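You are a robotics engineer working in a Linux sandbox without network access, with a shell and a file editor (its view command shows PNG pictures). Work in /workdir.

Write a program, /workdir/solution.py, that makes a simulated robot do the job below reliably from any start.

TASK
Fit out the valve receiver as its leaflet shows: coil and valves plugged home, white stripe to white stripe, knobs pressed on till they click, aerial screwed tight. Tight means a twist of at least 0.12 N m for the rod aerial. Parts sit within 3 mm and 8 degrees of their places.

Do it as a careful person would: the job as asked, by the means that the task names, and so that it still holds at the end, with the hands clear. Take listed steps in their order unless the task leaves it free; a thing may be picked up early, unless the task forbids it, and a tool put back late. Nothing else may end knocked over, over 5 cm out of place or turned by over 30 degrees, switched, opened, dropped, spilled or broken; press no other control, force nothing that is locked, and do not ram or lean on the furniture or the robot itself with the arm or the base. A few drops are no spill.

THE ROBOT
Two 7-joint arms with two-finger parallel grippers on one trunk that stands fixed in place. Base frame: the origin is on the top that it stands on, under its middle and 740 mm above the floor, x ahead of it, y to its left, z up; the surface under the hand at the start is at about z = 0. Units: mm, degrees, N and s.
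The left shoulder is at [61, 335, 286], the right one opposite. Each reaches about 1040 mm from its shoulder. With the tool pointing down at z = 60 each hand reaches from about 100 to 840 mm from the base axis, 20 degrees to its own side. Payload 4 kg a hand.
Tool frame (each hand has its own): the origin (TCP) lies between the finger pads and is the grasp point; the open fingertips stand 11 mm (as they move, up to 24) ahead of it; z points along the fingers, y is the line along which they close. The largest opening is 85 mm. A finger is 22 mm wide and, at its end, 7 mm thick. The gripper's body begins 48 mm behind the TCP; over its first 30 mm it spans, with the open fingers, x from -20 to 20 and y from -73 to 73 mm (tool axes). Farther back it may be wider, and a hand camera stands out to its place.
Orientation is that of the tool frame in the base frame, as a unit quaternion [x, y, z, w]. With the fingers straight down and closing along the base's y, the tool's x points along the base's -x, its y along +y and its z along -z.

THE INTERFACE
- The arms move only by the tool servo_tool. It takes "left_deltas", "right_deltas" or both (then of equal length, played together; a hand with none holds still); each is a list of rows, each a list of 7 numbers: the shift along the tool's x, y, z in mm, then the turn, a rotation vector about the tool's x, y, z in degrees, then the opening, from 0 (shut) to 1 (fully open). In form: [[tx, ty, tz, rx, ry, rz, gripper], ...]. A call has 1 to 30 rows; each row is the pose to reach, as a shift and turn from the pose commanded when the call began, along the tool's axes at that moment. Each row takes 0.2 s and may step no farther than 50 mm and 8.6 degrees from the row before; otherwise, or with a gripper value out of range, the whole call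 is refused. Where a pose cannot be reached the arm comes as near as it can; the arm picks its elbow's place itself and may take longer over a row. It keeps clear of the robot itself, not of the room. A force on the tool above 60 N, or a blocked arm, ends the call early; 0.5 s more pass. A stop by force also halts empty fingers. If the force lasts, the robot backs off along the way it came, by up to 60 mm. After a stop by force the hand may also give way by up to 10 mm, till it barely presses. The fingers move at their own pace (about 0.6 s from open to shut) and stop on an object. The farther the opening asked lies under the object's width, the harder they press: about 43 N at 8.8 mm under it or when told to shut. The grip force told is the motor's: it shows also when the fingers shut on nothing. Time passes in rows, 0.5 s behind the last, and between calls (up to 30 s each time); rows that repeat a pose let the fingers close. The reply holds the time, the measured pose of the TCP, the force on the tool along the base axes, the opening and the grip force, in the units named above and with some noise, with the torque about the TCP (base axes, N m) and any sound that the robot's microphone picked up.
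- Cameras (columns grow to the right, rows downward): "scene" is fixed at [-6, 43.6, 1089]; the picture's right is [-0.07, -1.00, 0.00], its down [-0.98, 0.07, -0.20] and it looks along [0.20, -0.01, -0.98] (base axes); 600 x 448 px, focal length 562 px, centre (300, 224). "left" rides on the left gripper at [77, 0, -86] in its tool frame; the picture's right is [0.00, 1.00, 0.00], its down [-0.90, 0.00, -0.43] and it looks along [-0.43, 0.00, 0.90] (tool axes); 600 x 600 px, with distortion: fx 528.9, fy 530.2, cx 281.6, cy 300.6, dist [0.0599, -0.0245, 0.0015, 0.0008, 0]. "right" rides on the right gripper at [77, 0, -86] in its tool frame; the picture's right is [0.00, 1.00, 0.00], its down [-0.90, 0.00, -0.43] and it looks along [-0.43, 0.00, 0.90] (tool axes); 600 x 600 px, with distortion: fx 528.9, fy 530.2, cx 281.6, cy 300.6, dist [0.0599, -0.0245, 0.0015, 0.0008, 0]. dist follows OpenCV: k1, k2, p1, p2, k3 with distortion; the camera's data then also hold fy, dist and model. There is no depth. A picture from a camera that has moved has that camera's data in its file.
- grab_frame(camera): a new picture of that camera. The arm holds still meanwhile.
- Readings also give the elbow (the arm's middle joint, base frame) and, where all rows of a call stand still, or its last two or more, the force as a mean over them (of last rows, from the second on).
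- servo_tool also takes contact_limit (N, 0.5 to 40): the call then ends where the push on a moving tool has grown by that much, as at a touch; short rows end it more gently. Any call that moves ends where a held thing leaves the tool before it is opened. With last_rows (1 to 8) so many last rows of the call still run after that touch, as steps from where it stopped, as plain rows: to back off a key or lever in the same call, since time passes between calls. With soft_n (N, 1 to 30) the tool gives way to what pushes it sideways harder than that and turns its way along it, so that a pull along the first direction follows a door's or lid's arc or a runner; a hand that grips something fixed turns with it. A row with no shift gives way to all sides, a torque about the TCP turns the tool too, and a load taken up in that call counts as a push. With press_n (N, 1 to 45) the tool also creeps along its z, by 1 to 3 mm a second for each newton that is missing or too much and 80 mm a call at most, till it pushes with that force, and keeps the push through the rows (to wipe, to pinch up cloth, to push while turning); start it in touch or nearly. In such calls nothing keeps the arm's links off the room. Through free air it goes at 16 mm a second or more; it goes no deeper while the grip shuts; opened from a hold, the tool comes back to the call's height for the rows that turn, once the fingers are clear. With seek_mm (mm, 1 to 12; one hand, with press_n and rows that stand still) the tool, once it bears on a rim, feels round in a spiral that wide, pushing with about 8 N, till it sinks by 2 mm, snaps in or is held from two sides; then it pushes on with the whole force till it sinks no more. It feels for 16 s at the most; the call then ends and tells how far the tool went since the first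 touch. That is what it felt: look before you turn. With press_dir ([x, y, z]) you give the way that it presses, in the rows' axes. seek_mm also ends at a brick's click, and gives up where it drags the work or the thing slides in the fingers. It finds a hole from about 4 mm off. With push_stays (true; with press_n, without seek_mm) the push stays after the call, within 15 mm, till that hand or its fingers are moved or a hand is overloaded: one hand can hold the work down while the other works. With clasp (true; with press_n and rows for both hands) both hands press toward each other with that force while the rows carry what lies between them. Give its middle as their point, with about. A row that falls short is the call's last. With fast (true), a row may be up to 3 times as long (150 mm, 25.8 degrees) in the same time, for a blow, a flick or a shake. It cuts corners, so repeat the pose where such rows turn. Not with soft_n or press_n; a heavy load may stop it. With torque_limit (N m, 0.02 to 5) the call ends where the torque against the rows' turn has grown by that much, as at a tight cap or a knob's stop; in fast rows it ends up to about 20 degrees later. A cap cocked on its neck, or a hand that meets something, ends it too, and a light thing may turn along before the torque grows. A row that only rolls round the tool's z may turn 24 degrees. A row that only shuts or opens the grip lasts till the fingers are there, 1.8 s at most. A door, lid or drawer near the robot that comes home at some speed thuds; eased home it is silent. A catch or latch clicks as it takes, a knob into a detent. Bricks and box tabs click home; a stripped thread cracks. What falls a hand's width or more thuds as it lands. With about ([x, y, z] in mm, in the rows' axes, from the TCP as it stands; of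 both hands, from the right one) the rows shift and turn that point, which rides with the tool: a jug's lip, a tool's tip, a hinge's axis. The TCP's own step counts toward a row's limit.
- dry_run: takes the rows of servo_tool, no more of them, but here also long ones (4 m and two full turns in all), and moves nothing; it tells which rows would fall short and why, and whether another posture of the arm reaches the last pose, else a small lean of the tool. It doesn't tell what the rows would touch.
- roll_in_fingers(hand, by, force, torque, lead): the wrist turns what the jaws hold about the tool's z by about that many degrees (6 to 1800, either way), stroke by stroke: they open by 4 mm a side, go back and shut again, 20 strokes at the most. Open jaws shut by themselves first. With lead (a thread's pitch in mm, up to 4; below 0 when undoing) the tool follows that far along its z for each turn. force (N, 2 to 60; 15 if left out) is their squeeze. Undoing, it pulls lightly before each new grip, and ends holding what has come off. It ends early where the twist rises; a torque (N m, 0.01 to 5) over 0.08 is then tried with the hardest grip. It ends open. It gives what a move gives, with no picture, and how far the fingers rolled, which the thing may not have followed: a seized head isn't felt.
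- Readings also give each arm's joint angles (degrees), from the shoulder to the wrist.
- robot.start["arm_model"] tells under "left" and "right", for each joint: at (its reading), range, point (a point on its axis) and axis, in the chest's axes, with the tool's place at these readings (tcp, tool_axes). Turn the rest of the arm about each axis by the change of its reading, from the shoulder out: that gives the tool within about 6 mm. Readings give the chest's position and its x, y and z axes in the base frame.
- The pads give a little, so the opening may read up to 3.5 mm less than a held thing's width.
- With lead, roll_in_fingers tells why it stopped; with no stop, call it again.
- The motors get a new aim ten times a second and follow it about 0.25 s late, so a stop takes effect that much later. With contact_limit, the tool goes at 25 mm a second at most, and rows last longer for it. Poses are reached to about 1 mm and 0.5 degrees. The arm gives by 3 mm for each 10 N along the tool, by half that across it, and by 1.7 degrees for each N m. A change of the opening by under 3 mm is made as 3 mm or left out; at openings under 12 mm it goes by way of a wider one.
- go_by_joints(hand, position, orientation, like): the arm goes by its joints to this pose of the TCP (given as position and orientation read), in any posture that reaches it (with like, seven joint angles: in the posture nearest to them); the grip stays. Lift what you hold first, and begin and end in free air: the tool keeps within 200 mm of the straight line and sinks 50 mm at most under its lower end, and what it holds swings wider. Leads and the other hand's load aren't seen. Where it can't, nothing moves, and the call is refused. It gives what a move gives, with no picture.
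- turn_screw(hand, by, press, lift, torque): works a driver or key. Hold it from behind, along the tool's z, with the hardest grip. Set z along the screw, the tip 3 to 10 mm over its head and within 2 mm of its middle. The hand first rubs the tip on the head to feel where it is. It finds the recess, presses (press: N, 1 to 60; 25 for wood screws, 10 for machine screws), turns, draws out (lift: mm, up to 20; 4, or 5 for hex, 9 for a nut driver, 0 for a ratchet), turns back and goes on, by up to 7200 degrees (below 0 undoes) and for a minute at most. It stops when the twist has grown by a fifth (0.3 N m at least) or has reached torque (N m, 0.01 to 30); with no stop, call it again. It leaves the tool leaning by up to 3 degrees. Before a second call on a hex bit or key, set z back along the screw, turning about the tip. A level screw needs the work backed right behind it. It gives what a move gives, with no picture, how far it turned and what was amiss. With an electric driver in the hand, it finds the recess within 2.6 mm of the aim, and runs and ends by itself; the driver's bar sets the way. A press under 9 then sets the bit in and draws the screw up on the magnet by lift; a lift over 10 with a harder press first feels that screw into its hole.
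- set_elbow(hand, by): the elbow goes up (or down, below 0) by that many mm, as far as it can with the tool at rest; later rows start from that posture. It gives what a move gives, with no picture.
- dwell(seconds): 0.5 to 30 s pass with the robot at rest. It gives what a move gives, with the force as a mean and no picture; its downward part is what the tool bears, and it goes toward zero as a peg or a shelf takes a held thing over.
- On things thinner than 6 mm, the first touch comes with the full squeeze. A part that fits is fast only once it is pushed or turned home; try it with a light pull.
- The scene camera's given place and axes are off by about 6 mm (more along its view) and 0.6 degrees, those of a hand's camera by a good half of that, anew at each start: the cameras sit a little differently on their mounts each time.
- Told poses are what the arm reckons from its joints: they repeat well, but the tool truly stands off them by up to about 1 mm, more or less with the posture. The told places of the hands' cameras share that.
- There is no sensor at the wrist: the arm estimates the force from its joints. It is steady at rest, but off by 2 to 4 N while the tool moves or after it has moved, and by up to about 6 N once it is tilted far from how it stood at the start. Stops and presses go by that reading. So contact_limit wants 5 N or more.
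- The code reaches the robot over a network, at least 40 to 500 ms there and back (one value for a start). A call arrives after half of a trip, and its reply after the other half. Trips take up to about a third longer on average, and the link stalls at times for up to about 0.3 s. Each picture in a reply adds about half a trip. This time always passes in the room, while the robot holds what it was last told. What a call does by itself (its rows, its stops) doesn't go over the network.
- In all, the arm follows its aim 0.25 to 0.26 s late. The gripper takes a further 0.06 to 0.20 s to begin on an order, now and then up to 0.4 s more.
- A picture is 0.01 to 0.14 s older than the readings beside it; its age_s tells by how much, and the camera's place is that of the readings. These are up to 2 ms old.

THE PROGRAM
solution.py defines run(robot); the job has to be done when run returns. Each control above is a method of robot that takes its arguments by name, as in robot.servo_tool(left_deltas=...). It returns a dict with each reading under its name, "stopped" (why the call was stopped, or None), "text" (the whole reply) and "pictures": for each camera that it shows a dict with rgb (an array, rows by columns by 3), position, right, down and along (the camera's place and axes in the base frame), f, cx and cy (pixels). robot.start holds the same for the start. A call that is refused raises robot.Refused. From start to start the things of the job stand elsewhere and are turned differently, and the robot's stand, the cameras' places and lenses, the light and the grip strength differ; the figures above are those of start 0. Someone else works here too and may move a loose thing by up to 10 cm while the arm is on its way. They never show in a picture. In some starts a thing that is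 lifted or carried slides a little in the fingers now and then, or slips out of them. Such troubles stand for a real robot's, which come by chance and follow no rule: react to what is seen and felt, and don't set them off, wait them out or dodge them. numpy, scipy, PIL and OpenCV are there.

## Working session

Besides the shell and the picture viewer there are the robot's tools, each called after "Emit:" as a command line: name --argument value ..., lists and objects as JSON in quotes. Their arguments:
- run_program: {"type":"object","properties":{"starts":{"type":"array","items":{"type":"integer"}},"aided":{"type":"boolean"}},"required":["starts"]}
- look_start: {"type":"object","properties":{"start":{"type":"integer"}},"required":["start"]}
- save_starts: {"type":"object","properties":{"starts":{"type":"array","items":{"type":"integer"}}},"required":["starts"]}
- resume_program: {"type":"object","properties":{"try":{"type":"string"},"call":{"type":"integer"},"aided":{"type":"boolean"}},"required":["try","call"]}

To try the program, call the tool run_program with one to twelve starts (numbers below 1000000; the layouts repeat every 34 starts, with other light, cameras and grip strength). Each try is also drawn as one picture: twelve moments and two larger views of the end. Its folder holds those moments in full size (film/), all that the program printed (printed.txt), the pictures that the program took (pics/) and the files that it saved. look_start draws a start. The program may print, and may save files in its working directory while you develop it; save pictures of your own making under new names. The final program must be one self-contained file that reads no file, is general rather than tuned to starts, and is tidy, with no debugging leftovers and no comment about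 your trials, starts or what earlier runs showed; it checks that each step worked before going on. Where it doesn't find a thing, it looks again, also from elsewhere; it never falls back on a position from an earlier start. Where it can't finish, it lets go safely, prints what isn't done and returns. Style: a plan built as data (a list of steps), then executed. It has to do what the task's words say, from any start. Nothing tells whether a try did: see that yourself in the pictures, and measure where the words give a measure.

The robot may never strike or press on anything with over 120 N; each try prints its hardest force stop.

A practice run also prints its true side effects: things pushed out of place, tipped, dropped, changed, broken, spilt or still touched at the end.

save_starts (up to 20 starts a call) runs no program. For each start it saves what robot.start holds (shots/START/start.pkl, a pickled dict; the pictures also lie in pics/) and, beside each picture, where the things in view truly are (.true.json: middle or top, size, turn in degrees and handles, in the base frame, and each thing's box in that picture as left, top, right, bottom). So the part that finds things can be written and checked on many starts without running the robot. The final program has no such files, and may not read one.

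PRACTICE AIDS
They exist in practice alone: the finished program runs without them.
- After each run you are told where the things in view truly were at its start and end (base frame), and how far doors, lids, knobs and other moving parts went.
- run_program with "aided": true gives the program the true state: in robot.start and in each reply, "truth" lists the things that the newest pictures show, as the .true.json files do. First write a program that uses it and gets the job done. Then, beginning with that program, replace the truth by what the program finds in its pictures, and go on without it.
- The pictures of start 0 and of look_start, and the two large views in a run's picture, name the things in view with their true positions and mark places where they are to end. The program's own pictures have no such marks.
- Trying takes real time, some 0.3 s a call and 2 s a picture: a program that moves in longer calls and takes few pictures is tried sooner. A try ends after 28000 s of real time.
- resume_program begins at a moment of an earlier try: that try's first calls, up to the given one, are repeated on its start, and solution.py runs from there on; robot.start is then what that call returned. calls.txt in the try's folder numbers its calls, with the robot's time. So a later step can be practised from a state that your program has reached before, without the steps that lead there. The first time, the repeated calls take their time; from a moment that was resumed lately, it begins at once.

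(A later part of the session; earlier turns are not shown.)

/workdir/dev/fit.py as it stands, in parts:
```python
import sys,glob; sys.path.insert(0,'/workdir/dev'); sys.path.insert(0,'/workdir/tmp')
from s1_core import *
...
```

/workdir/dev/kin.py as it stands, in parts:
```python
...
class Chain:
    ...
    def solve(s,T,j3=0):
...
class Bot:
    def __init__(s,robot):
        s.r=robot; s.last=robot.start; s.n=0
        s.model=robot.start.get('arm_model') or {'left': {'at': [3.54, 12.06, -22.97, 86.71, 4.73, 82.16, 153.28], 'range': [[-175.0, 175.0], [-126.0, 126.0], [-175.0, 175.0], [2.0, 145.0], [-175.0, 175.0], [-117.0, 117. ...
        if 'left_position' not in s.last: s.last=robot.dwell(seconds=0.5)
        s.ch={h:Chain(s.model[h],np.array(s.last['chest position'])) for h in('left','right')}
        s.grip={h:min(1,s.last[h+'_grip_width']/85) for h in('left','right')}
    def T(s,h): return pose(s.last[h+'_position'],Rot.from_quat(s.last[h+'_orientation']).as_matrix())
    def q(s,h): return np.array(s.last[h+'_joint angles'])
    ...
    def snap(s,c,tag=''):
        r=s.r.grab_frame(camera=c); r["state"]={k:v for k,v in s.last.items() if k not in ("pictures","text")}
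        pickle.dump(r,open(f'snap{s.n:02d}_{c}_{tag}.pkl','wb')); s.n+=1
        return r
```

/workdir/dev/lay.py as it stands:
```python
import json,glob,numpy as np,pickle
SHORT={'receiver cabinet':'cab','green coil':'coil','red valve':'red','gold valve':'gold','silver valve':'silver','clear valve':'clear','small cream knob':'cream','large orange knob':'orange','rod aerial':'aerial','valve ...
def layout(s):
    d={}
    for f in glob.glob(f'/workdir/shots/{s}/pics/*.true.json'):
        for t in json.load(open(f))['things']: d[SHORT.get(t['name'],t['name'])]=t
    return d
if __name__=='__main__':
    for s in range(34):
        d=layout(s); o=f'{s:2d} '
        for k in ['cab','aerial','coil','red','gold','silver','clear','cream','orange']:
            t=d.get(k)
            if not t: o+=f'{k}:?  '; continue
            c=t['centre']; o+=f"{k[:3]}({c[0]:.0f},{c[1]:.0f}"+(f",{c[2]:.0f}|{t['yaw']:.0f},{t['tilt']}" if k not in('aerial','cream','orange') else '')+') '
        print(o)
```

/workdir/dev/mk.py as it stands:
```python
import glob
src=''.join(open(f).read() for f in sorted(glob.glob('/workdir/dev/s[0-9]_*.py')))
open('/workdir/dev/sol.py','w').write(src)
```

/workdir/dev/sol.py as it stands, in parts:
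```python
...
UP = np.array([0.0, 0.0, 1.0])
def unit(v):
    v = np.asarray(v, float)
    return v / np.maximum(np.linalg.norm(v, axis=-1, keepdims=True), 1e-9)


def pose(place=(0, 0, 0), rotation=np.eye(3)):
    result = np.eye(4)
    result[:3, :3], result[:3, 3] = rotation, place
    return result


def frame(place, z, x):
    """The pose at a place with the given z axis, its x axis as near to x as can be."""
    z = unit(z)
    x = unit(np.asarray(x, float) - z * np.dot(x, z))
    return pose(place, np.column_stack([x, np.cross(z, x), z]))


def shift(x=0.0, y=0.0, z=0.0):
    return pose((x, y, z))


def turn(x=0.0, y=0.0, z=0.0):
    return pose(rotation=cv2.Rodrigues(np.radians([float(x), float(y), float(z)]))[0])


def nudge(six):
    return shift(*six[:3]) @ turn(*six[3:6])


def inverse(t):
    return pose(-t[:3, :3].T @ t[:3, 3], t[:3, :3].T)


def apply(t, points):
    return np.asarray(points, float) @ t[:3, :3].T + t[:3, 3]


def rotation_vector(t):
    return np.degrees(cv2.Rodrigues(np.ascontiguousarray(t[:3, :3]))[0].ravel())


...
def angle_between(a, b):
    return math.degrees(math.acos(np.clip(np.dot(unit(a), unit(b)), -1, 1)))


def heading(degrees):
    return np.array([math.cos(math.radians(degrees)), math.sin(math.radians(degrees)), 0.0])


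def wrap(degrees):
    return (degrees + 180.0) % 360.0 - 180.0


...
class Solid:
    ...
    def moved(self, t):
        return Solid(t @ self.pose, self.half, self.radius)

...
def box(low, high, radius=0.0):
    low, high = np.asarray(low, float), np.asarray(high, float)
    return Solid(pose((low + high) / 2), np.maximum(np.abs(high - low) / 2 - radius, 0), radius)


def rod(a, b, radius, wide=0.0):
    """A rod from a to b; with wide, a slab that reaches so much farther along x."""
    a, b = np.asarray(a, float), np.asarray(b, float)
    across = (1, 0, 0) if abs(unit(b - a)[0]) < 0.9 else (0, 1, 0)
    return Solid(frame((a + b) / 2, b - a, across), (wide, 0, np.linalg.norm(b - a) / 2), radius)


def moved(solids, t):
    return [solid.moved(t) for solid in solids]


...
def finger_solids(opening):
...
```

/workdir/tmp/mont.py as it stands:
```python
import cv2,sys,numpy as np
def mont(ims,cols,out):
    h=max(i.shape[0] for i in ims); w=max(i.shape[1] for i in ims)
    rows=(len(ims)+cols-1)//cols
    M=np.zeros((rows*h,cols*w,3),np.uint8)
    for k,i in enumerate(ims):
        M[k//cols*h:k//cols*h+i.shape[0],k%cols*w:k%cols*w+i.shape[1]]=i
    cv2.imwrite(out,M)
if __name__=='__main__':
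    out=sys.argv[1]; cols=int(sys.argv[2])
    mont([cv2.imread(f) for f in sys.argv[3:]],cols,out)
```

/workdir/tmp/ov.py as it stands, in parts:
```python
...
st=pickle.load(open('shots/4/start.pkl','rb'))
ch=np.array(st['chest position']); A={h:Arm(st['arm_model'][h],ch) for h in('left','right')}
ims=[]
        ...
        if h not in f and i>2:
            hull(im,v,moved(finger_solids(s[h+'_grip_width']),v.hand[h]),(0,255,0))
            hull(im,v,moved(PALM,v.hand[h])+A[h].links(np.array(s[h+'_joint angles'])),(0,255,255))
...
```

```bash
cd /workdir && cat > dev/s3_things.py <<'E'


# ---------------------------------------------------------------------------------------------
# The things of the job
# ---------------------------------------------------------------------------------------------

# Middle and spread of log(red / green), log(green / blue) and log(brightness / surroundings).
COLOURS = {
    "green": ((-0.62, 0.38, -0.4), (0.28, 0.28, 0.8)),
    "red": ((0.90, 0.10, 0.0), (0.30, 0.18, 0.9)),
    "gold": ((0.28, 1.05, -0.1), (0.14, 0.33, 0.9)),
    "orange": ((0.56, 0.62, 0.0), (0.13, 0.22, 0.7)),
    "cream": ((0.07, 0.19, 0.6), (0.09, 0.11, 0.30)),
    "silver": ((0.03, 0.07, 0.3), (0.10, 0.11, 0.50)),
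    "glass": ((0.01, 0.11, -0.4), (0.11, 0.14, 0.45)),
    "black": ((0.03, 0.03, -0.9), (0.13, 0.15, 0.45)),
    "brown": ((0.42, 0.16, -0.55), (0.17, 0.13, 0.45)),
    "panel": ((0.04, 0.00, -0.3), (0.11, 0.11, 0.45)),
    "tan": ((0.30, 0.33, 0.6), (0.11, 0.14, 0.50)),
    "wood": ((0.17, 0.35, 0.4), (0.09, 0.11, 0.35)),
    "beige": ((0.09, 0.18, 0.0), (0.09, 0.12, 0.50)),
}


def rectangle(x, y, half_x, half_y):
    return np.array([x, y]) + np.array([(-1, -1), (1, -1), (1, 1), (-1, 1)]) * (half_x, half_y)


def circle(x, y, radius, corners=24):
    return np.array([x, y]) + radius * np.array([heading(360 * k / corners)[:2] for k in range(corners)])


def dotted(a, b, gap):
    """Points along a straight edge, and the edge's direction at each."""
    a, b = np.asarray(a, float), np.asarray(b, float)
    count = max(1, round(np.linalg.norm(b - a) / gap))
    return a + (np.arange(count)[:, None] + 0.5) / count * (b - a), np.tile(unit(b - a), (count, 1))


def joined(pieces):
    return tuple(np.vstack(column) for column in zip(*pieces))


class Drawing:
    """A thing known by level outlines (corners, height, gap between samples) and by its colours from above."""

    middle, bands = 0.0, ()

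    def __init__(self, outlines, patches):
        self.patches = patches
        self.lines = joined(dotted((*a, z), (*b, z), gap) for corners, z, gap in outlines
                            for a, b in zip(corners, np.roll(corners, -1, 0)))

    def edges(self, eye):
        return self.lines


# The board's frame lies on the table under its middle, x away from the robot.
BOARD_TOP, RACK_TOP = 9.0, 25.0
RACKS = [rectangle(0, y, 110, 24) for y in (-245, 245)]
RACK_HOLES = [(75, 245), (0, 245), (-75, 245), (75, -245), (-5, -245)]
AERIAL_PEG = (-80, -245)
BOARD = Drawing(
    [(rectangle(0, 0, 170, 380), BOARD_TOP, 6)] + [(rack, RACK_TOP, 3) for rack in RACKS]
    + [(circle(*hole, 11, 16), RACK_TOP, 3) for hole in RACK_HOLES],
    [("wood", 1.0, RACKS, []),
     ("beige", 1.0, [rectangle(0, 0, 170, 380)], [rectangle(0, 0, 140, 350)]),
     ("beige", -1.0, [rectangle(0, 0, 200, 410)], [rectangle(0, 0, 170, 380)])])
TABLE = [box((-300, -1500, -100), (1200, 1500, 0))]
BOARD_SOLIDS = [box((-170, -380, 0), (170, 380, BOARD_TOP))] + [
    box((*rack[0], 0), (*rack[2], RACK_TOP)) for rack in RACKS]
LEAFLET = [box((0, -310, 0), (100, 310, 335)).moved(shift(177) @ turn(y=35)), box((177, -310, 0), (400, 310, 8))]
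WALLS = [box((-900, 580, -100), (900, 900, 1500)), box((385, -1500, -100), (700, 900, 1500))]

# The cabinet's frame lies level with the tops of the sockets, x along their row and y to the back.
CABINET_TOP, PANEL = 88.0, -14.5
SOCKETS = [(x, 33.0) for x in (-124.0, -62.0, 0.0, 62.0, 124.0)]
PINS = [(-6, -6, 2.0), (6, -6, 2.0), (-6, 6, 1.55), (6, 6, 1.55)]
SHAFTS, STUD = [(-100.0, -37.0), (30.0, -37.0)], (124.0, -41.0)
CABINET = Drawing(
    [(rectangle(*socket, 18, 18), 0, 2) for socket in SOCKETS]
    + [(rectangle(x, y - 14, 2, 4), 0, 1) for x, y in SOCKETS]
    + [(circle(x + dx, y + dy, r + 0.2, 12), 0, 1) for x, y in SOCKETS for dx, dy, r in PINS]
    + [(circle(*STUD, 11), -9, 1.5), (rectangle(0, 0, 159, 69), PANEL, 4)],
    [("panel", 1.0, [rectangle(0, 0, 156, 66)], [rectangle(*socket, 22, 22) for socket in SOCKETS]),
     ("panel", -1.0, [rectangle(0, 0, 190, 100)], [rectangle(0, 0, 164, 74)]),
     ("panel", -0.5, [rectangle(*socket, 16, 16) for socket in SOCKETS] + [circle(*STUD, 10)], []),
     ("tan", 0.5, [rectangle(*socket, 16, 16) for socket in SOCKETS], [])])
CABINET_SOLIDS = ([box((-166, -77, -90), (166, 76, PANEL), 1)]
                  + [box((x - 18, y - 18, PANEL), (x + 18, y + 18, 0)) for x, y in SOCKETS]
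                  + [rod((*post, PANEL), (*post, -3), 4) for post in SHAFTS + [STUD]])


@dataclass(frozen=True, eq=False)
class Part:
    """A part to be fitted: a solid of revolution about z, its foot at 0 and its white stripe towards -y."""

    name: str
    kind: str
    profile: tuple  # height, radius and whether the corner there shows as a line
    bands: tuple  # from, to and colour
    seat: tuple  # where its foot ends up, in the cabinet's frame
    crown: float  # the height of the TCP on the part when it is held from above
    waist: float  # the height at which a second hand can hold it from the side
    keyed: bool = False

    @property
    def length(self):
        return self.profile[-1][0]

    @property
    def middle(self):
        return self.length / 2

    def radius(self, heights):
        heights_known, radii, _ = np.array(self.profile, float).T
        return np.interp(heights, heights_known + 1e-6 * np.arange(len(radii)), radii, left=0, right=0)

    def width(self, low, high):
        return 2 * self.radius(np.linspace(low, high, 40)).max()

    @functools.cached_property
    def solids(self):
        cuts = np.linspace(0, self.length, math.ceil(self.length / 26) + 1)
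        solids = [box((-9, -9, -12), (9, 9, 4), 4)] if self.kind == "valve" else []
        for low, high in zip(cuts, cuts[1:]):
            radius = self.width(low + 0.1, high - 0.1) / 2
            solids.append(box((-radius, -radius, low - 2 * (low > 0)), (radius, radius, high), min(radius, 10)))
        return solids

    @functools.cached_property
    def balls(self):
        """Points on the part's surface."""
        heights = np.linspace(0.01, self.length - 0.01, 12)
        rings = [np.c_[circle(0, 0, self.radius(z), 12), np.full(12, z), np.zeros(12)] for z in heights]
        return np.vstack(rings + ([[(x, y, -10, r) for x, y, r in PINS]] if self.kind == "valve" else []))

    @functools.cached_property
    def patches(self):
        """Its colours from above as it rests: a knob on its foot, the others on their side along x."""
        def shape(low, high, grown):
            if self.kind == "knob":
                return circle(0, 0, self.radius(2) + grown)
            heights = np.linspace(low + 0.1, high - 0.1, 16)
            side = np.c_[np.linspace(low - grown, high + grown, 16) - self.middle, self.radius(heights) + grown]
            return np.vstack([side, side[::-1] * (1, -1)])

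        main = max(self.bands, key=lambda band: band[1] - band[0])[2]
        return ([(colour, 1 / len(self.bands), [shape(low, high, -2)], []) for low, high, colour in self.bands]
                + [(main, -0.5, [shape(0, self.length, 12)], [shape(0, self.length, 4)]),
                   ("edge", 0.5, [shape(0, self.length, 1.5)], [shape(0, self.length, -1.5)])])

    def edges(self, eye):
        """Points and directions of the outline and the creases that show from the eye."""
        heights, radii, creased = np.array(self.profile, float).T
        far, towards = math.hypot(*eye[:2]), math.degrees(math.atan2(eye[1], eye[0]))
        outwards, upwards = (unit(np.c_[np.diff(heights), np.diff(radii)]) * (1, -1)).T
        pieces = []
        for k, (z, r) in enumerate(zip(heights[:-1], radii[:-1])):
            grazing = (r - upwards[k] * (eye[2] - z) / outwards[k]) / far if outwards[k] > 0.2 else 2
            if abs(grazing) < 1:
                for side in (-1, 1):
                    out = heading(towards + side * math.degrees(math.acos(grazing)))
                    pieces.append(dotted(r * out + z * UP, radii[k + 1] * out + heights[k + 1] * UP, 2))
            if k and r > 0:
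                out = np.c_[circle(0, 0, 1, round(3 * r)), np.zeros(round(3 * r))]
                below, above = (outwards[j] * (out @ eye - r) + upwards[j] * (eye[2] - z) > 0 for j in (k - 1, k))
                out = out[below | above if creased[k] else below != above]
                pieces.append((r * out + z * UP, np.cross(UP, out)))
        if self.keyed:
            for (x, y, r), side in itertools.product(PINS, (-1, 1)):
                at = (x, y, 0) + side * r * unit(np.cross(UP, eye - (x, y, 0)))
                pieces.append(dotted(at - 8 * UP, at - UP, 1.5))
            if -eye[1] > 0.45 * far + 15:
                pieces += [dotted((x, -15, 4), (x, -15, 21), 1) for x in (-2, 2)]
        points, directions = joined(pieces)
        rays = points[:, None] + unit(eye - points)[:, None] * np.geomspace(1.5, 70, 12)[:, None]
        free = (np.hypot(rays[..., 0], rays[..., 1]) >= self.radius(rays[..., 2]) - 0.25).all(1)
        return points[free], directions[free]


def valve(name, socket, body, bands, crown):
    foot = ((0, 0, 0), (0, 13.8, 1), (0.8, 14.5, 0), (23.5, 14.5, 1))
    return Part(name, "valve", foot + body, bands, (*SOCKETS[socket], 0), crown, 11)


def knob(name, shaft, radius, colour):
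    profile = ((0, 0, 0), (0, radius, 0), (17, radius, 0), (20, radius - 2.5, 1), (20, 0, 0))
    return Part(name, "knob", profile, ((0, 20, colour),), (*SHAFTS[shaft], -12), 29, 10)


TUBE = ((27, 15, 0), (70, 15, 0), (80, 10, 0), (84, 0, 0))
COIL = valve("green coil", 0, ((23.5, 15.2, 0), (28, 15.2, 1), (28.1, 16, 0), (63.9, 16, 0), (64, 15.2, 1),
                               (69, 15.2, 0), (69, 18, 1), (73, 18, 1), (73, 0, 0)),
             ((0, 28, "brown"), (28, 64, "green")), 54)
RED = valve("red valve", 1, TUBE, ((0, 24, "black"), (24, 80, "red")), 62)
GOLD = valve("gold valve", 2, TUBE, ((0, 24, "black"), (24, 80, "gold")), 62)
SILVER = valve("silver valve", 3, ((38, 17.5, 0), (54, 18, 0), (64, 15.5, 0), (74, 11, 0), (88, 11, 0), (92, 8, 0),
                                   (94, 0, 0)), ((0, 24, "black"), (24, 90, "silver")), 60)
CLEAR = valve("clear valve", 4, ((72, 21, 0), (94, 15, 0), (102, 0, 0)), ((0, 24, "brown"), (24, 96, "glass")), 76)
CREAM_KNOB = knob("cream knob", 0, 14, "cream")
ORANGE_KNOB = knob("orange knob", 1, 23, "orange")
AERIAL = Part("rod aerial", "aerial",
              ((0, 0, 0), (0, 12, 0), (16, 12, 1), (22, 3.5, 1), (116, 3.5, 0), (119, 5, 0), (122, 5, 0), (125, 2, 0),
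               (125, 0, 0)), ((0, 21, "gold"),), (*STUD, -9), 100, 45)
PARTS = [COIL, RED, GOLD, SILVER, CLEAR, CREAM_KNOB, ORANGE_KNOB, AERIAL]
E
cat > dev/s4_vision.py <<'E'


# ---------------------------------------------------------------------------------------------
# Vision
# ---------------------------------------------------------------------------------------------

ALL_ROUND = unit([way for way in itertools.product((-1, 0, 1), repeat=3) if any(way)])


class View:
    """A picture with its camera's pose, and with the depth of whatever is known to block the sight."""

    def __init__(self, camera, picture, mount):
        self.camera, self.rgb = camera, picture["rgb"].astype(np.float32)
        self.pose = frame(picture["position"], picture["along"], picture["right"]) @ mount
        self.focal = np.array([picture["f"], picture.get("fy", picture["f"])])
        self.centre = np.array([picture["cx"], picture["cy"]])
        self.distortion = picture.get("dist", np.zeros(5))
        self.blocked = np.full(self.rgb.shape[:2], np.inf, np.float32)
        self.tones = self.tones_of(self.rgb)

    @staticmethod
    def tones_of(rgb):
        red, green, blue = np.log(cv2.GaussianBlur(rgb, (0, 0), 0.8) + 8).transpose(2, 0, 1)
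        light = (red + green + blue) / 3
        small = cv2.resize(light, None, fx=0.125, fy=0.125, interpolation=cv2.INTER_AREA)
        around = cv2.medianBlur((small * 45).astype(np.uint8), 23).astype(np.float32) / 45
        return np.dstack([red - green, green - blue, light - cv2.resize(around, light.shape[::-1])])

    def at(self, place):
        view = copy.copy(self)
        view.pose = place
        return view

    def behind(self, solids):
        """The same view, with the solids hiding what lies behind them."""
        view = copy.copy(self)
        view.blocked = self.blocked.copy()
        for solid in moved(solids, inverse(self.pose)):
            points = (solid.grid(80.0)[:, None] + (solid.radius + 1) * ALL_ROUND).reshape(-1, 3)
            points = points[points[:, 2] > 15]
            if len(points) > 2:
                hull = cv2.convexHull(self.pixels(points).astype(np.int32))
                covered = cv2.fillConvexPoly(np.zeros(view.blocked.shape, np.uint8), hull, 1) > 0
                view.blocked[covered] = np.minimum(view.blocked[covered], points[:, 2].min())
        return view

    def pixels(self, local):
        k1, k2, p1, p2, k3 = self.distortion
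        flat = local[..., :2] / np.maximum(local[..., 2:], 1.0)
        x, y = np.clip(flat[..., 0], -1, 1), np.clip(flat[..., 1], -1, 1)
        r2 = x * x + y * y
        bend = np.stack([2 * p1 * x * y + p2 * (r2 + 2 * x * x), 2 * p2 * x * y + p1 * (r2 + 2 * y * y)], -1)
        return (flat * (1 + r2 * (k1 + r2 * (k2 + r2 * k3)))[..., None] + bend) * self.focal + self.centre

    def sees(self, points):
        """The pixels of the points, and which of them are in sight."""
        local = apply(inverse(self.pose), points)
        pixels = self.pixels(local)
        inner = np.clip(pixels, 3, np.array(self.rgb.shape[1::-1]) - 4)
        column, row = np.moveaxis(inner.astype(int), -1, 0)
        return pixels, (inner == pixels).all(-1) & (local[..., 2] > 15) & (local[..., 2] < self.blocked[row, column])


def sample(image, pixels):
    grid = pixels.reshape(len(pixels), -1, 2).astype(np.float32)
    values = cv2.remap(image, grid, None, cv2.INTER_LINEAR, borderMode=cv2.BORDER_REPLICATE)
    return values.reshape(*pixels.shape[:-1], 3)


def resemblance(tones, colour):
    middle, spread = np.array(COLOURS[colour], np.float32)
    return np.exp(-0.5 * (((tones - middle) / spread) ** 2).sum(-1))


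def search(patches, views, height, yaws, cell, count):
    """The level poses at which a pattern of coloured patches best matches the views, laid flat at a height."""
    y, x = np.meshgrid(np.arange(-760, 680, cell), np.arange(-40, 700, cell))
    maps = {colour: np.zeros(x.shape, np.float32) for colour, *_ in patches}
    looks = np.zeros(x.shape, np.float32)
    for view in views:
        pixels, seen = view.sees(np.dstack([x, y, np.full(x.shape, height)]))
        tones = sample(view.tones, pixels)
        steps = sum((slope ** 2).sum(-1) for slope in np.gradient(tones, axis=(0, 1)))
        looks += seen
        for colour in maps:
            maps[colour] += seen * (steps / (steps + 0.01) if colour == "edge" else resemblance(tones, colour))
    half = math.ceil(max(np.linalg.norm(np.vstack(inner), axis=1).max() for _, _, inner, _ in patches) / cell)
    best, best_yaw = np.full(x.shape, -9, np.float32), np.zeros(x.shape)
    for yaw in yaws:
        kernels = dict.fromkeys(maps, 0)
        for colour, weight, inner, without in patches:
            mask = np.zeros((2 * half + 1,) * 2, np.uint8)
            for corners, value in [(corners, 1) for corners in inner] + [(corners, 0) for corners in without]:
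                cells = (corners @ turn(z=yaw)[:2, :2].T / cell + half)[:, ::-1]
                cv2.fillPoly(mask, [np.round(cells * 16).astype(np.int32)], value, shift=4)
            kernels[colour] = kernels[colour] + weight * mask / max(mask.sum(), 1)
        score = sum(cv2.filter2D(maps[colour] / np.maximum(looks, 1), -1, kernels[colour],
                                 borderType=cv2.BORDER_CONSTANT) for colour in maps)
        best_yaw[score > best], best = yaw, np.maximum(score, best)
    found = []
    while len(found) < count and best.max() > 0.15:
        peak = np.unravel_index(best.argmax(), best.shape)
        found.append(shift(x[peak], y[peak], height) @ turn(z=best_yaw[peak]))
        best[np.hypot(x - x[peak], y - y[peak]) < 16] = -9
    return found


def edges_near(view, pixels, normals, reach):
    """Along each normal: where the picture has edges, and how clear they are."""
    steps = np.arange(-reach - 2.0, reach + 3)
    beside = np.array([-1.5, 0, 1.5])[:, None] * (normals[:, ::-1] * (1, -1))[:, None, None]
    line = sample(view.rgb, pixels[:, None, None] + steps[:, None, None] * normals[:, None, None] + beside).mean(2)
    slope = np.linalg.norm(line[:, 2:] - line[:, :-2], axis=2)
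    before, here, after = slope[:, :-2], slope[:, 1:-1], slope[:, 2:]
    peak = (here >= before) & (here > after)
    places = steps[2:-2] + peak * 0.5 * (before - after) / np.minimum(before - 2 * here + after, -1e-6)
    contrast = (here / (line[:, 2:-2].mean(2) + 40)) ** 2
    return places, peak * contrast / (contrast + 0.12 ** 2)


@dataclass
class Fit:
    pose: np.ndarray
    support: float  # the share of the outline in sight that lies on edges of the pictures
    views: list  # the views, their cameras corrected
    mounts: dict  # the correction of each camera


def fit(shape, start, views, slack, loose=(0.0, 0.0), blurs=(3.0, 1.5, 0.7, 0.35)):
    """Move a shape till its outline lies on the edges in the views.

    slack tells how far it may shift and turn about its own axes, loose how far the cameras may.
    """
    cameras = sorted({view.camera for view in views}) if loose[0] else []
    spread = np.r_[slack, np.tile(np.repeat(loose, 3), len(cameras))] + 1e-4
    change, hits = np.zeros(len(spread)), np.zeros(1)

    def shape_pose(x):
        return start @ shift(z=shape.middle) @ nudge(x) @ shift(z=-shape.middle)

    def mount(camera, x):
        return nudge(x[6 + 6 * cameras.index(camera):]) if cameras else np.eye(4)

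    def pixels_of(view, points, x):
        return view.pixels(apply(inverse(view.pose @ mount(view.camera, x)) @ shape_pose(x), points))

    for blur in blurs:
        groups = []
        for view in views:
            local = view.at(inverse(shape_pose(change)) @ view.pose @ mount(view.camera, change))
            points, directions = shape.edges(local.pose[:3, 3])
            pixels, seen = local.sees(points)
            if seen.sum() < 12:
                continue
            points, pixels = points[seen], pixels[seen]
            normals = unit(pixels_of(view, points + 0.2 * directions[seen], change) - pixels)[:, ::-1] * (1, -1)
            width = max(0.9, blur * view.focal[0] / np.median(np.linalg.norm(points - local.pose[:3, 3], axis=1)))
            slopes = np.column_stack([((pixels_of(view, points, change + 0.05 * step) - pixels) * normals).sum(1)
                                      for step in np.eye(len(change))]) / 0.05
            groups.append((slopes, width, *edges_near(view, pixels, normals, int(2.5 * width) + 1)))
        if not groups:
            return Fit(start, 0.0, views, {})
        origin = change.copy()
        for _ in range(8):
            matrix, pull, hits = np.diag(spread ** -2), -change / spread ** 2, []
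            for slopes, width, places, clarity in groups:
                offsets = places - (slopes @ (change - origin))[:, None]
                weights = clarity * np.exp(-0.5 * (offsets / width) ** 2)
                trust = 1 / (weights.sum(1) + 0.3) / (2 * width) ** 2
                matrix += slopes.T @ (slopes * (trust * weights.sum(1))[:, None])
                pull += slopes.T @ (trust * (weights * offsets).sum(1))
                hits.append(weights.max(1))
            change = change + np.linalg.solve(matrix, pull)
        hits = np.concatenate(hits)
    return Fit(shape_pose(change), hits.sum() / (len(hits) + 15),
               [view.at(view.pose @ mount(view.camera, change)) for view in views],
               {camera: mount(camera, change) for camera in cameras})


def colour_match(part, place, views):
    """How well the surface of a part at this pose shows the part's colours, from 0 to 1."""
    scores = []
    for low, high, colour in part.bands:
        heights = np.linspace(low + 2, high - 2, 8)
        rings = [np.c_[circle(0, 0, 0.8 * part.radius(z)), np.full(24, z)] for z in heights]
        points, values = np.vstack(rings), [np.zeros(4)]
        for view in views:
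            local = view.at(inverse(place) @ view.pose)
            pixels, seen = local.sees(points)
            if part.kind != "knob":
                seen &= (unit(points[:, :2]) * unit(local.pose[:2, 3] - points[:, :2])).sum(1) > 0.2
            values.append(resemblance(sample(view.tones, pixels), colour)[seen])
        scores.append(np.concatenate(values).mean())
    return float(np.prod(scores) ** (1 / len(scores)))


def stripe_azimuth(place, views):
    """Where the white stripe stands on a valve's foot, in degrees about its axis, or None."""
    ring = circle(0, 0, 14.9, 360)
    points = np.dstack([np.tile(ring[:, None], (1, 8, 1)), np.tile(np.linspace(5, 19, 8), (360, 1))])
    total, weights = np.zeros(360), np.full(360, 0.05)
    for view in views:
        local = view.at(inverse(place) @ view.pose)
        pixels, seen = local.sees(points)
        light = np.log(np.median(sample(view.rgb, pixels).min(2), 1) + 15)
        stands_out = np.minimum(np.roll(light, 4), np.roll(light, -4)) - np.maximum(np.roll(light, 13),
                                                                                    np.roll(light, -13))
        facing = np.clip((unit(local.pose[:2, 3] - ring) * unit(ring)).sum(1) - 0.35, 0, None) * seen.mean(1)
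        total, weights = total + facing * stands_out, weights + facing
    score = total / weights
    best = int(score.argmax())
    off = wrap(np.arange(360) - best)
    if score[best] < max(0.25, 1.5 * score[np.abs(off) > 20].max()):
        return None
    return best + off[(np.abs(off) < 8) & (score > score[best] / 2)].mean()
E
python dev/mk.py; cat > dev/tv.py <<'E'
import sys,glob,pickle,time; sys.path.insert(0,'/workdir/dev'); sys.path.insert(0,'/workdir/tmp')
from sol import *
from lay import layout
from mont import mont
np.set_printoptions(suppress=True,precision=2,linewidth=170)
def load(f):
    r=pickle.load(open(f,'rb')); c=list(r['pictures'])[0]; s=r['state']
    T=pose(s[c+'_position'],Rotation.from_quat(s[c+'_orientation']).as_matrix())
    v=View(c,r['pictures'][c],np.eye(4)).behind(moved(finger_solids(s[c+'_grip_width']),T)); v.file=f; v.hand=T
    return v
def draw(shape,T,v,size=300,half=75):
    L=v.at(inverse(T)@v.pose); P,D=shape.edges(L.pose[:3,3]); uv,ok=L.sees(P)
    m=np.array([[0,0,shape.middle]]); c=L.sees(m)[0][0]; h=half*v.focal[0]/np.linalg.norm(L.pose[:3,3]-m); s=size/2/h
    im=cv2.warpAffine(v.rgb[...,::-1].astype(np.uint8),np.array([[s,0,size/2-s*c[0]],[0,s,size/2-s*c[1]]]),(size,size),flags=cv2.INTER_CUBIC)
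    for u,o in zip((uv-c)*s+size/2,ok): cv2.circle(im,(int(u[0]*8),int(u[1]*8)),4,(0,255,0) if o else (0,0,255),-1,cv2.LINE_AA,3)
    return im
if __name__=='__main__':
  out={}
  for s in range(12):
    d=layout(s); t0=time.time()
    V=[load(f) for f in sorted(glob.glob(f'/workdir/runs/016_start{s}/snap*sur.pkl'))]; K=[load(f) for f in sorted(glob.glob(f'/workdir/runs/016_start{s}/snap*cal.pkl'))]
    b=max((fit(BOARD,T@shift(z=-20),V,(8,8,0,0,0,2),(2,.3),(5,3,1.5,.7)) for T in search(BOARD.patches,V,20,range(-8,9,2),4,2)),key=lambda f:f.support)
    cs=[fit(CABINET,T@shift(z=8)@turn(z=a),V,(6,6,2,1,1,3),(2,.3),(4,2,1,.5)) for T in search(CABINET.patches,V,80,range(0,360,4),4,2) for a in(0,180)]
    c=max(cs,key=lambda f:f.support); t1=time.time()
    c2=fit(CABINET,c.pose,V+K,(3,3,2,1,1,1),(2.5,.4),(2,1,.5,.3,.3))
    yaw=lambda T:math.degrees(math.atan2(T[1,0],T[0,0]))
    print(s,'board',(b.pose[:2,3]-d['board']['centre'][:2]).round(1),round(yaw(b.pose)-90-d['board']['yaw'],1),round(b.support,2),'cab',np.array([f.support for f in cs]),'->',round(c2.support,2),(c2.pose[:3,3]-d['cab']['centre']-[0,0,39]).round(1),round(wrap(yaw(c2.pose)-d['cab']['yaw']),1),round(angle_between(c2.pose[:3,2],UP),1),*[np.r_[m[:3,3],rotation_vector(m)] for m in c2.mounts.values()],round(t1-t0,1),round(time.time()-t1,1))
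    out[s]=(b.pose,c2.pose,c2.mounts)
  pickle.dump(out,open('/workdir/tmp/cal16.pkl','wb'))
E
python dev/tv.py
```

```text
0 board [ 0.2 -0.6] -0.0 0.88 cab [0.87 0.21 0.63 0.16] -> 0.73 [-0.8 -1.1  1.5] -0.3 1.1 [-1.83 -0.39  4.71  0.45  0.55 -0.26] [ 0.46  1.65  9.33 -0.38 -0.14  0.03] 1.4 0.3
1 board [0.1 3.4] -0.1 0.9 cab [0.81 0.22 0.63 0.18] -> 0.79 [-0.9  0.4  0.1] 0.0 0.7 [ 2.64  0.19 -0.29  0.01  0.07 -0.01] [ 0.43 -2.58 10.57 -0.42  0.1  -0.03] 1.5 0.3
2 board [-1.2  0.5] 0.0 0.85 cab [0.81 0.21 0.69 0.17] -> 0.75 [-0.3  1.   1.2] -0.6 1.2 [-0.77 -1.01  3.59  0.04  0.06  0.08] [ 0.01 -2.74  6.87  0.1   0.11  0.22] 1.4 0.3
3 board [0.6 1.8] 0.0 0.83 cab [0.82 0.26 0.59 0.22] -> 0.76 [-0.5  1.5  1.6] 0.4 1.4 [-0.47  1.76 -2.5  -0.25  0.45  0.14] [-0.23 -1.75  1.68 -0.26  0.23 -0.19] 1.4 0.3
4 board [0.  1.8] -0.3 0.87 cab [0.85 0.25 0.63 0.18] -> 0.81 [ 0.8 -0.6  0.4] -0.5 0.6 [ 0.82 -1.72 -1.16 -0.02 -0.38  0.34] [ 2.05  0.28 -1.1  -0.08 -0.1   0.07] 1.4 0.3
5 board [ 0.7 -0.4] 0.0 0.85 cab [0.91 0.33 0.13 0.2 ] -> 0.84 [ 0.9  0.1 -0.4] -0.5 0.4 [ 2.6   2.39  4.37 -0.19 -0.21 -0.12] [-0.69 -2.52  6.35 -0.03  0.39 -0.38] 1.4 0.3
6 board [3.  1.4] -0.0 0.81 cab [0.8  0.25 0.61 0.25] -> 0.67 [ 0.6  0.2 -0. ] 0.3 0.7 [ 0.36  2.78  7.44 -0.22  0.04  0.13] [0.36 3.92 0.32 0.33 0.16 0.21] 1.4 0.3
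7 board [-0.3 -0.1] 0.0 0.89 cab [0.8  0.24 0.59 0.17] -> 0.76 [-1.   0.5  1.7] 0.4 2.0 [ 0.99  0.7  -4.47 -0.17  0.23 -0.04] [-1.78 -0.62  4.6   0.38  0.11  0.05] 1.4 0.3
8 board [0.4 0.5] -0.0 0.83 cab [0.74 0.34 0.56 0.26] -> 0.74 [-0.5 -0.6  0.6] 0.0 0.9 [-0.13 -2.2   4.4  -0.22 -0.05 -0.16] [-0.52  1.18 -1.76 -0.18  0.21 -0.2 ] 1.3 0.3
9 board [0.5 2.5] 0.0 0.77 cab [0.84 0.28 0.62 0.22] -> 0.76 [-1.5  0.2  0.9] -0.2 2.0 [ 0.44 -3.32  3.6  -0.06  0.13 -0.08] [ 1.89  4.09  2.74  0.32 -0.05  0.5 ] 1.4 0.3
10 board [-0.5  1.2] 0.0 0.84 cab [0.82 0.26 0.66 0.17] -> 0.79 [-1.  -0.2  0.2] -0.3 0.5 [-0.12  1.38  2.88  0.21 -0.33  0.16] [-0.07 -2.31  7.22 -0.17  0.08 -0.02] 1.4 0.3
11 board [-1.3  4. ] -0.1 0.82 cab [0.83 0.27 0.64 0.2 ] -> 0.59 [ 1.   0.1 -0.1] -0.5 0.6 [ 0.79 -0.31 -0.14  0.24 -0.29 -0.05] [ 1.5   1.97 -2.21  0.44  0.57  0.05] 1.4 0.3
```

```bash
cd /workdir && cat > tmp/t4.py <<'E'
import sys; sys.path.insert(0,'dev')
from tv import *
cal=pickle.load(open('tmp/cal16.pkl','rb'))
ims=[]
for s in (1,11):
    B,C,M=cal[s]
    V=[load(f) for f in sorted(glob.glob(f'/workdir/runs/016_start{s}/snap*.pkl'))]
    for v in V[2:5]:
        v=v.at(v.pose@M[v.camera]); ims.append(draw(CABINET,C@shift(0,0),v,600,130))
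mont(ims,3,'tmp/a.png')
for s in range(12):
    r=pickle.load(open(f'runs/016_start{s}/snap00_right_sur.pkl','rb')); p=r['pictures']['right']; print(s,p['f'],p['fy'],p['cx'],p['cy'],p['dist'],p.get('age_s'))
E
python tmp/t4.py
```

```text
0 528.9 530.2 281.6 300.6 [ 0.06 -0.02  0.    0.    0.  ] 0.033
1 528.9 530.2 281.6 300.6 [ 0.06 -0.02  0.    0.    0.  ] 0.055
2 528.9 530.2 281.6 300.6 [ 0.06 -0.02  0.    0.    0.  ] 0.039
3 528.9 530.2 281.6 300.6 [ 0.06 -0.02  0.    0.    0.  ] 0.015
4 528.9 530.2 281.6 300.6 [ 0.06 -0.02  0.    0.    0.  ] 0.048
5 528.9 530.2 281.6 300.6 [ 0.06 -0.02  0.    0.    0.  ] 0.024
6 528.9 530.2 281.6 300.6 [ 0.06 -0.02  0.    0.    0.  ] 0.035
7 528.9 530.2 281.6 300.6 [ 0.06 -0.02  0.    0.    0.  ] 0.017
8 528.9 530.2 281.6 300.6 [ 0.06 -0.02  0.    0.    0.  ] 0.044
9 528.9 530.2 281.6 300.6 [ 0.06 -0.02  0.    0.    0.  ] 0.047
10 528.9 530.2 281.6 300.6 [ 0.06 -0.02  0.    0.    0.  ] 0.036
11 528.9 530.2 281.6 300.6 [ 0.06 -0.02  0.    0.    0.  ] 0.099
```

View /workdir/tmp/a.png

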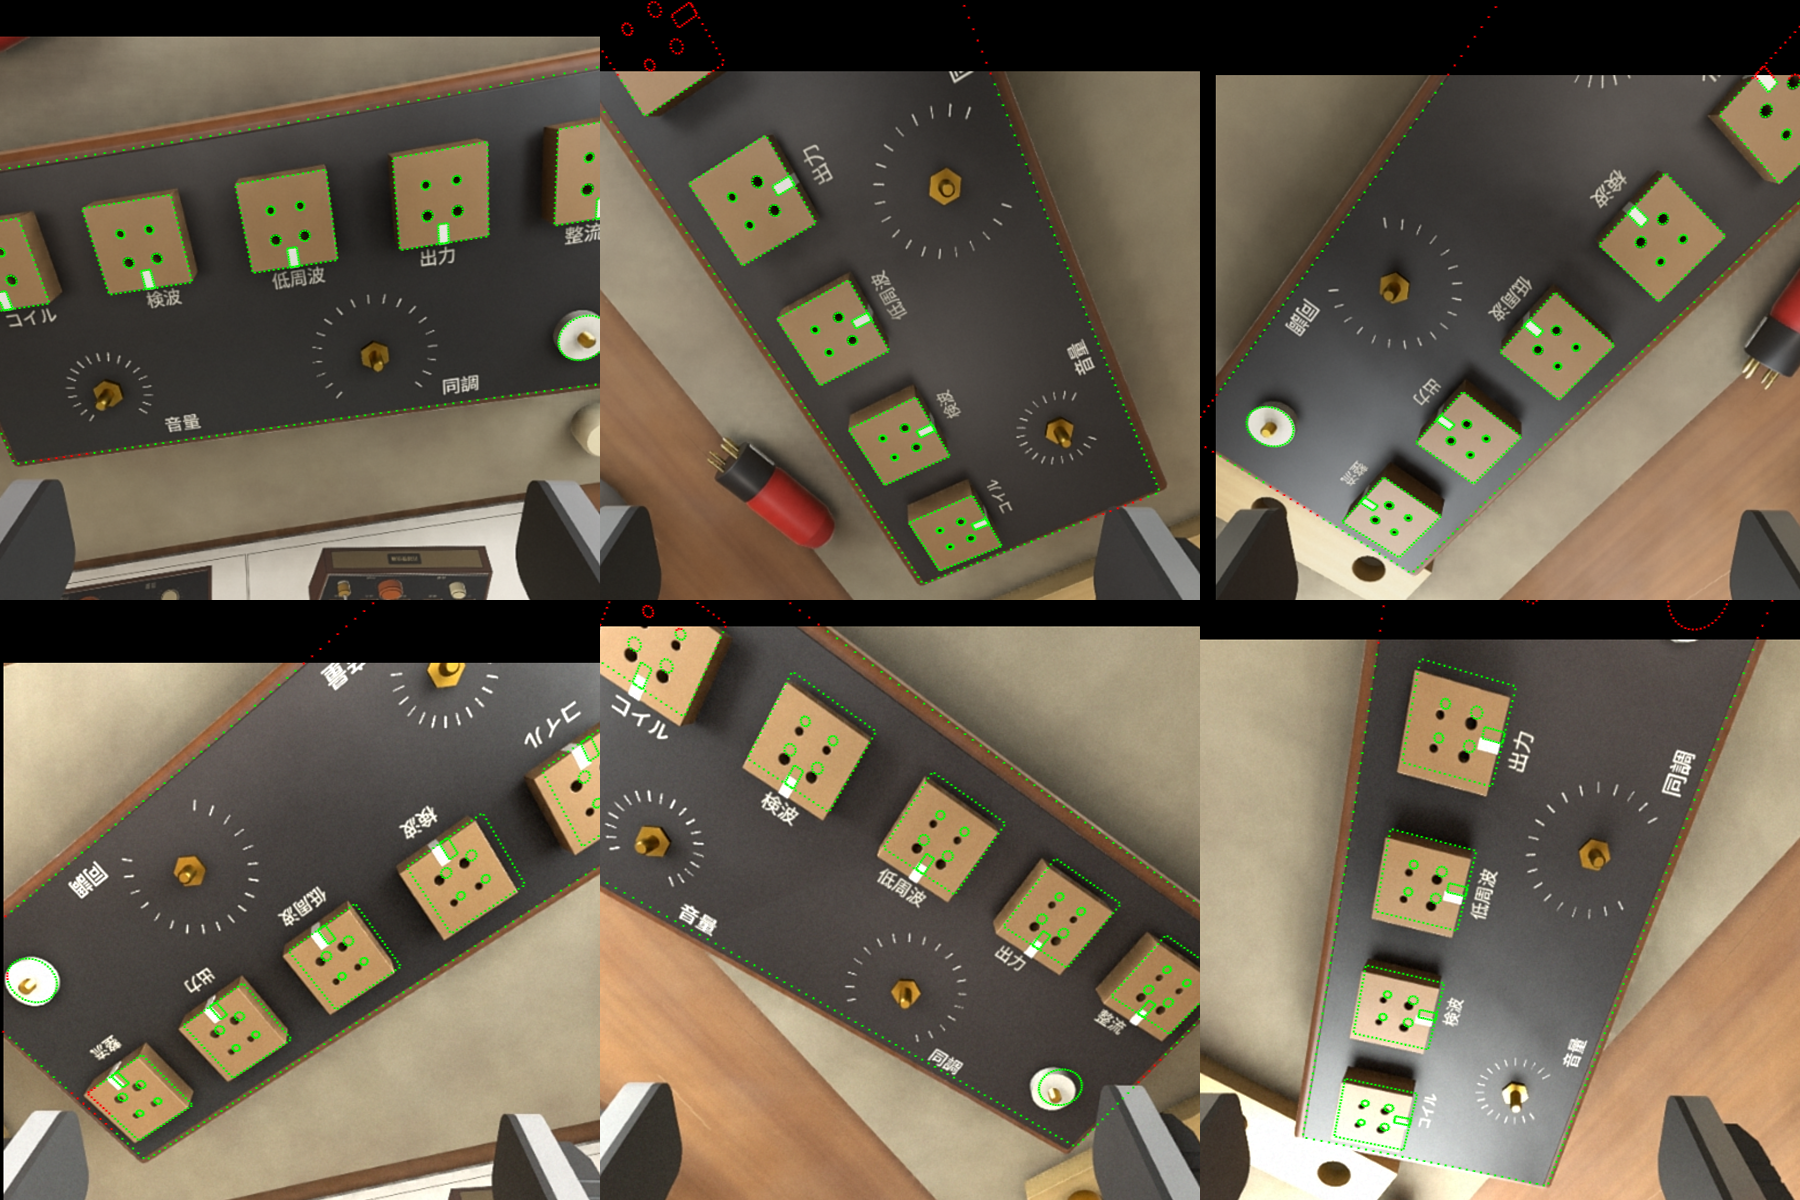

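```bash
cd /workdir && sed -i 's/for _ in range(8):\n            matrix/XX/' dev/s4_vision.py && python - <<'E'
s=open('dev/s4_vision.py').read()
s=s.replace("        for _ in range(8):\n            matrix","        for _ in range(15):\n            matrix")
open('dev/s4_vision.py','w').write(s)
E
python dev/mk.py; cat > tmp/t5.py <<'E'
import sys; sys.path.insert(0,'dev')
from tv import *
cal=pickle.load(open('tmp/cal16.pkl','rb')); out={}
yaw=lambda T:math.degrees(math.atan2(T[1,0],T[0,0]))
for s in range(12):
    B,C,M=cal[s]; d=layout(s); t0=time.time()
    V=[load(f) for f in sorted(glob.glob(f'/workdir/runs/016_start{s}/snap*.pkl'))]
    C0=shift(*C[:2,3],88)@turn(z=yaw(C)); M={}; sup=[]
    for cam in('left','right'):
        own=[v for v in V if v.camera==cam]
        fs=[(fit(CABINET,C0,[v.at(v.pose@shift(z=dz)) for v in own],(3,3,1.5,1,1,1),(3,.4),(5,3,2,1,.5)),dz) for dz in(-8,0,8)]
        f,dz=max(fs,key=lambda f:f[0].support); M[cam]=shift(z=dz)@f.mounts[cam]; sup+=[q[0].support for q in fs]
        T=f.pose
    f=fit(CABINET,T,[v.at(v.pose@M[v.camera]) for v in V],(3,3,1.5,1,1,1),(3,.4),(2,1,.5,.3))
    M={c:M[c]@f.mounts[c] for c in M}; C=f.pose
    print(s,np.array(sup),round(f.support,2),(C[:3,3]-d['cab']['centre']-[0,0,39]).round(1),round(wrap(yaw(C)-d['cab']['yaw']),1),np.degrees(C[2,:2]),d['cab']['tilt'],*[np.r_[m[:3,3],rotation_vector(m)].round(1) for m in M.values()],round(time.time()-t0,1))
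    out[s]=(B,C,M)
pickle.dump(out,open('tmp/cal16b.pkl','wb'))
E
python tmp/t5.py
```

```text
0 [0.79 0.8  0.8  0.84 0.84 0.84] 0.73 [-0.8 -1.1  1. ] -0.3 [-1.04 -0.36] 1 [-1.9 -0.8  5.2  0.4  0.6 -0.2] [ 0.4  1.2  9.8 -0.4 -0.1  0. ] 1.7
1 [0.82 0.82 0.82 0.81 0.81 0.81] 0.79 [-0.9  0.4 -0.1] 0.0 [-0.11 -0.72] 0 [ 2.6 -0.1 -0.1 -0.   0.1 -0. ] [ 0.4 -2.8 10.8 -0.4  0.1 -0. ] 1.8
2 [0.8  0.8  0.8  0.76 0.76 0.77] 0.75 [-0.3  1.   0.9] -0.6 [ 1.17 -0.17] 1 [-0.8 -1.3  3.9  0.   0.1  0.1] [ 0.  -3.1  7.2  0.1  0.1  0.2] 1.5
3 [0.78 0.78 0.78 0.77 0.77 0.76] 0.76 [-0.5  1.5  1.9] 0.4 [ 1.31 -0.41] 1 [-0.5  2.1 -2.8 -0.2  0.4  0.1] [-0.3 -1.7  1.4 -0.3  0.2 -0.2] 1.5
4 [0.79 0.79 0.79 0.87 0.87 0.87] 0.81 [ 0.8 -0.6  0.4] -0.5 [ 0.02 -0.64] 0 [ 0.8 -1.6 -1.2 -0.  -0.4  0.3] [ 2.   0.3 -1.2 -0.1 -0.1  0.1] 1.6
5 [0.85 0.85 0.85 0.85 0.85 0.84] 0.84 [ 0.9  0.1 -0.8] -0.5 [-0.08 -0.46] 0 [ 2.6  2.   4.7 -0.2 -0.2 -0.1] [-0.7 -2.9  6.7 -0.1  0.4 -0.4] 1.3
6 [0.74 0.74 0.74 0.84 0.84 0.84] 0.67 [0.6 0.2 0. ] 0.3 [ 0.   -0.66] 0 [ 0.3  2.9  7.4 -0.2  0.   0.1] [0.4 4.1 0.2 0.3 0.2 0.2] 1.4
7 [0.8  0.8  0.8  0.81 0.81 0.81] 0.76 [-1.   0.5  1.4] 0.4 [ 0.01 -1.96] 0 [ 1.   0.4 -4.3 -0.2  0.2 -0. ] [-1.8 -0.9  4.8  0.3  0.1  0. ] 1.4
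8 [0.73 0.73 0.73 0.79 0.79 0.79] 0.75 [-0.5 -0.6  0.6] 0.0 [-0.89 -0.19] 1 [-0.1 -2.3  4.5 -0.2 -0.1 -0.2] [-0.5  1.1 -1.7 -0.2  0.2 -0.2] 1.4
9 [0.79 0.79 0.79 0.81 0.81 0.81] 0.76 [-1.5  0.2  0.6] -0.2 [-0.07 -1.95] 0 [ 0.5 -3.6  3.8 -0.1  0.1 -0.1] [ 1.9  3.9  3.   0.3 -0.1  0.5] 1.4
10 [0.77 0.77 0.77 0.83 0.83 0.83] 0.79 [-1.  -0.2 -0.3] -0.3 [ 0.05 -0.53] 0 [-0.1  1.   3.3  0.2 -0.3  0.2] [-0.1 -2.9  7.7 -0.2  0.1 -0. ] 1.3
11 [0.8  0.8  0.8  0.78 0.78 0.78] 0.76 [0.7 0.1 1.9] -0.5 [ 0.11 -0.58] 0 [ 0.8  1.6 -1.9  0.5 -0.3 -0.1] [ 6.7 -1.8 -6.4  0.   0.1 -0.3] 1.4
```

```bash
cd /workdir && cat > tmp/t6.py <<'E'
import sys,warnings; sys.path.insert(0,'dev'); warnings.simplefilter('ignore')
from tv import *
cal=pickle.load(open('tmp/cal16b.pkl','rb'))
yaw=lambda T:math.degrees(math.atan2(T[1,0],T[0,0]))
D=Drawing([(rectangle(*socket, 18, 18), 0, 2) for socket in SOCKETS]+ [(circle(x + dx, y + dy, r + 0.2, 12), 0, 1) for x, y in SOCKETS for dx, dy, r in PINS],[])
A=[]
for s in (1,4,5,6,7,9,10,11):
    B,C,M=cal[s]
    V=[load(f) for f in sorted(glob.glob(f'/workdir/runs/016_start{s}/snap*cal.pkl'))]; V=[v.at(v.pose@M[v.camera]) for v in V]
    f=fit(D,shift(*C[:3,3])@turn(z=yaw(C)),V,(3,3,1.5,0,0,1),(1,.2),(2,1,.5,.3))
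    for v in f.views:
        g=fit(D,f.pose,[v],(1,1,1,0,0,.2),blurs=(.7,.3)); A.append(v.at(inverse(g.pose)@v.pose))
def ortho(z,x0,x1,y0,y1,k):
    X,Y=np.meshgrid(np.arange(x0,x1,1/k),np.arange(y1,y0,-1/k)); o=[]
    for v in A:
        uv,ok=v.sees(np.dstack([X,Y,0*X+z])); im=sample(v.rgb,uv); im[~ok]=np.nan; o.append(im.astype(np.float16))
    return np.array(o)
for name,bx in(('ticks',(-5,65,-70,0)),('ticks2',(-130,-70,-65,-10)),('front',(-50,10,-80,-62)),('back',(-100,100,60,80)),('disc',(110,140,-55,-26)),('left',(-170,-150,-50,10)),('right',(150,170,-20,10))):
    sc=[]; Z=np.arange(-20,-5,.5)
    for z in Z:
        m=np.nanmean(ortho(z,*bx,1.5).astype(np.float32),0); sc.append(np.nanmean(np.gradient(m,axis=0)**2+np.gradient(m,axis=1)**2))
    print(name,Z[np.argmax(sc)])
o=ortho(-14.5,-175,175,-85,85,4); m=np.zeros(o.shape[1:],np.float32)
for i in range(0,len(m),40): m[i:i+40]=np.nanmedian(o[:,i:i+40].astype(np.float32),0)
m=np.nan_to_num(m); rg=np.log((m[...,0]+8)/(m[...,2]+8))
for nm,l,c in(('front',rg[560:,500:700].mean(1),lambda i:85-(i+560)/4),('back',rg[:110,300:1100].mean(1),lambda i:85-i/4),('left',rg[300:540,:110].mean(0),lambda i:-175+i/4),('right',rg[300:420,1290:].mean(0),lambda i:-175+(i+1290)/4)):
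    g=np.gradient(l); print(nm,c(g.argmax()),c(g.argmin()))
for (x,y),rr in zip(SHAFTS,((15,25),(24,36))):
    a=np.radians(np.arange(0,360,.5)); r=np.arange(*rr,.25)[:,None]
    P=cv2.remap(m[...,1],((x+r*np.cos(a)+175)*4).astype(np.float32),((85-y-r*np.sin(a))*4).astype(np.float32),1)
    pr=P.mean(0); pk=[i for i in range(720) if pr[i]==max(pr[np.arange(i-10,i+11)%720]) and pr[i]>np.median(pr)+10]
    print(np.array(pk)/2); q=P[:,pk].mean(1); print(r[q>(q.max()+q.min())/2][[0,-1]].ravel())
cv2.imwrite('tmp/a.png',m[...,::-1].astype(np.uint8))
E
python tmp/t6.py
```

```text
ticks -14.5
ticks2 -14.5
front -19.5
back -20.0
disc -9.0
left -16.5
right -19.0
front -70.0 -74.5
back 72.75 67.25
left -160.25 -158.75
right 158.25 160.5
[ 15.   30.   45.   60.   75.5  90.  105.  120.  135.  149.5 164.5 180.  194.5 210.  225.  315.  330.  345.  359.5]
[16.5 20.5]
[ 15.   30.   45.   60.   75.5  90.  105.  120.  135.  150.  165.  180.  194.5 210.  225.  315.  330.  345.  359.5]
[25.5 29.5]
```

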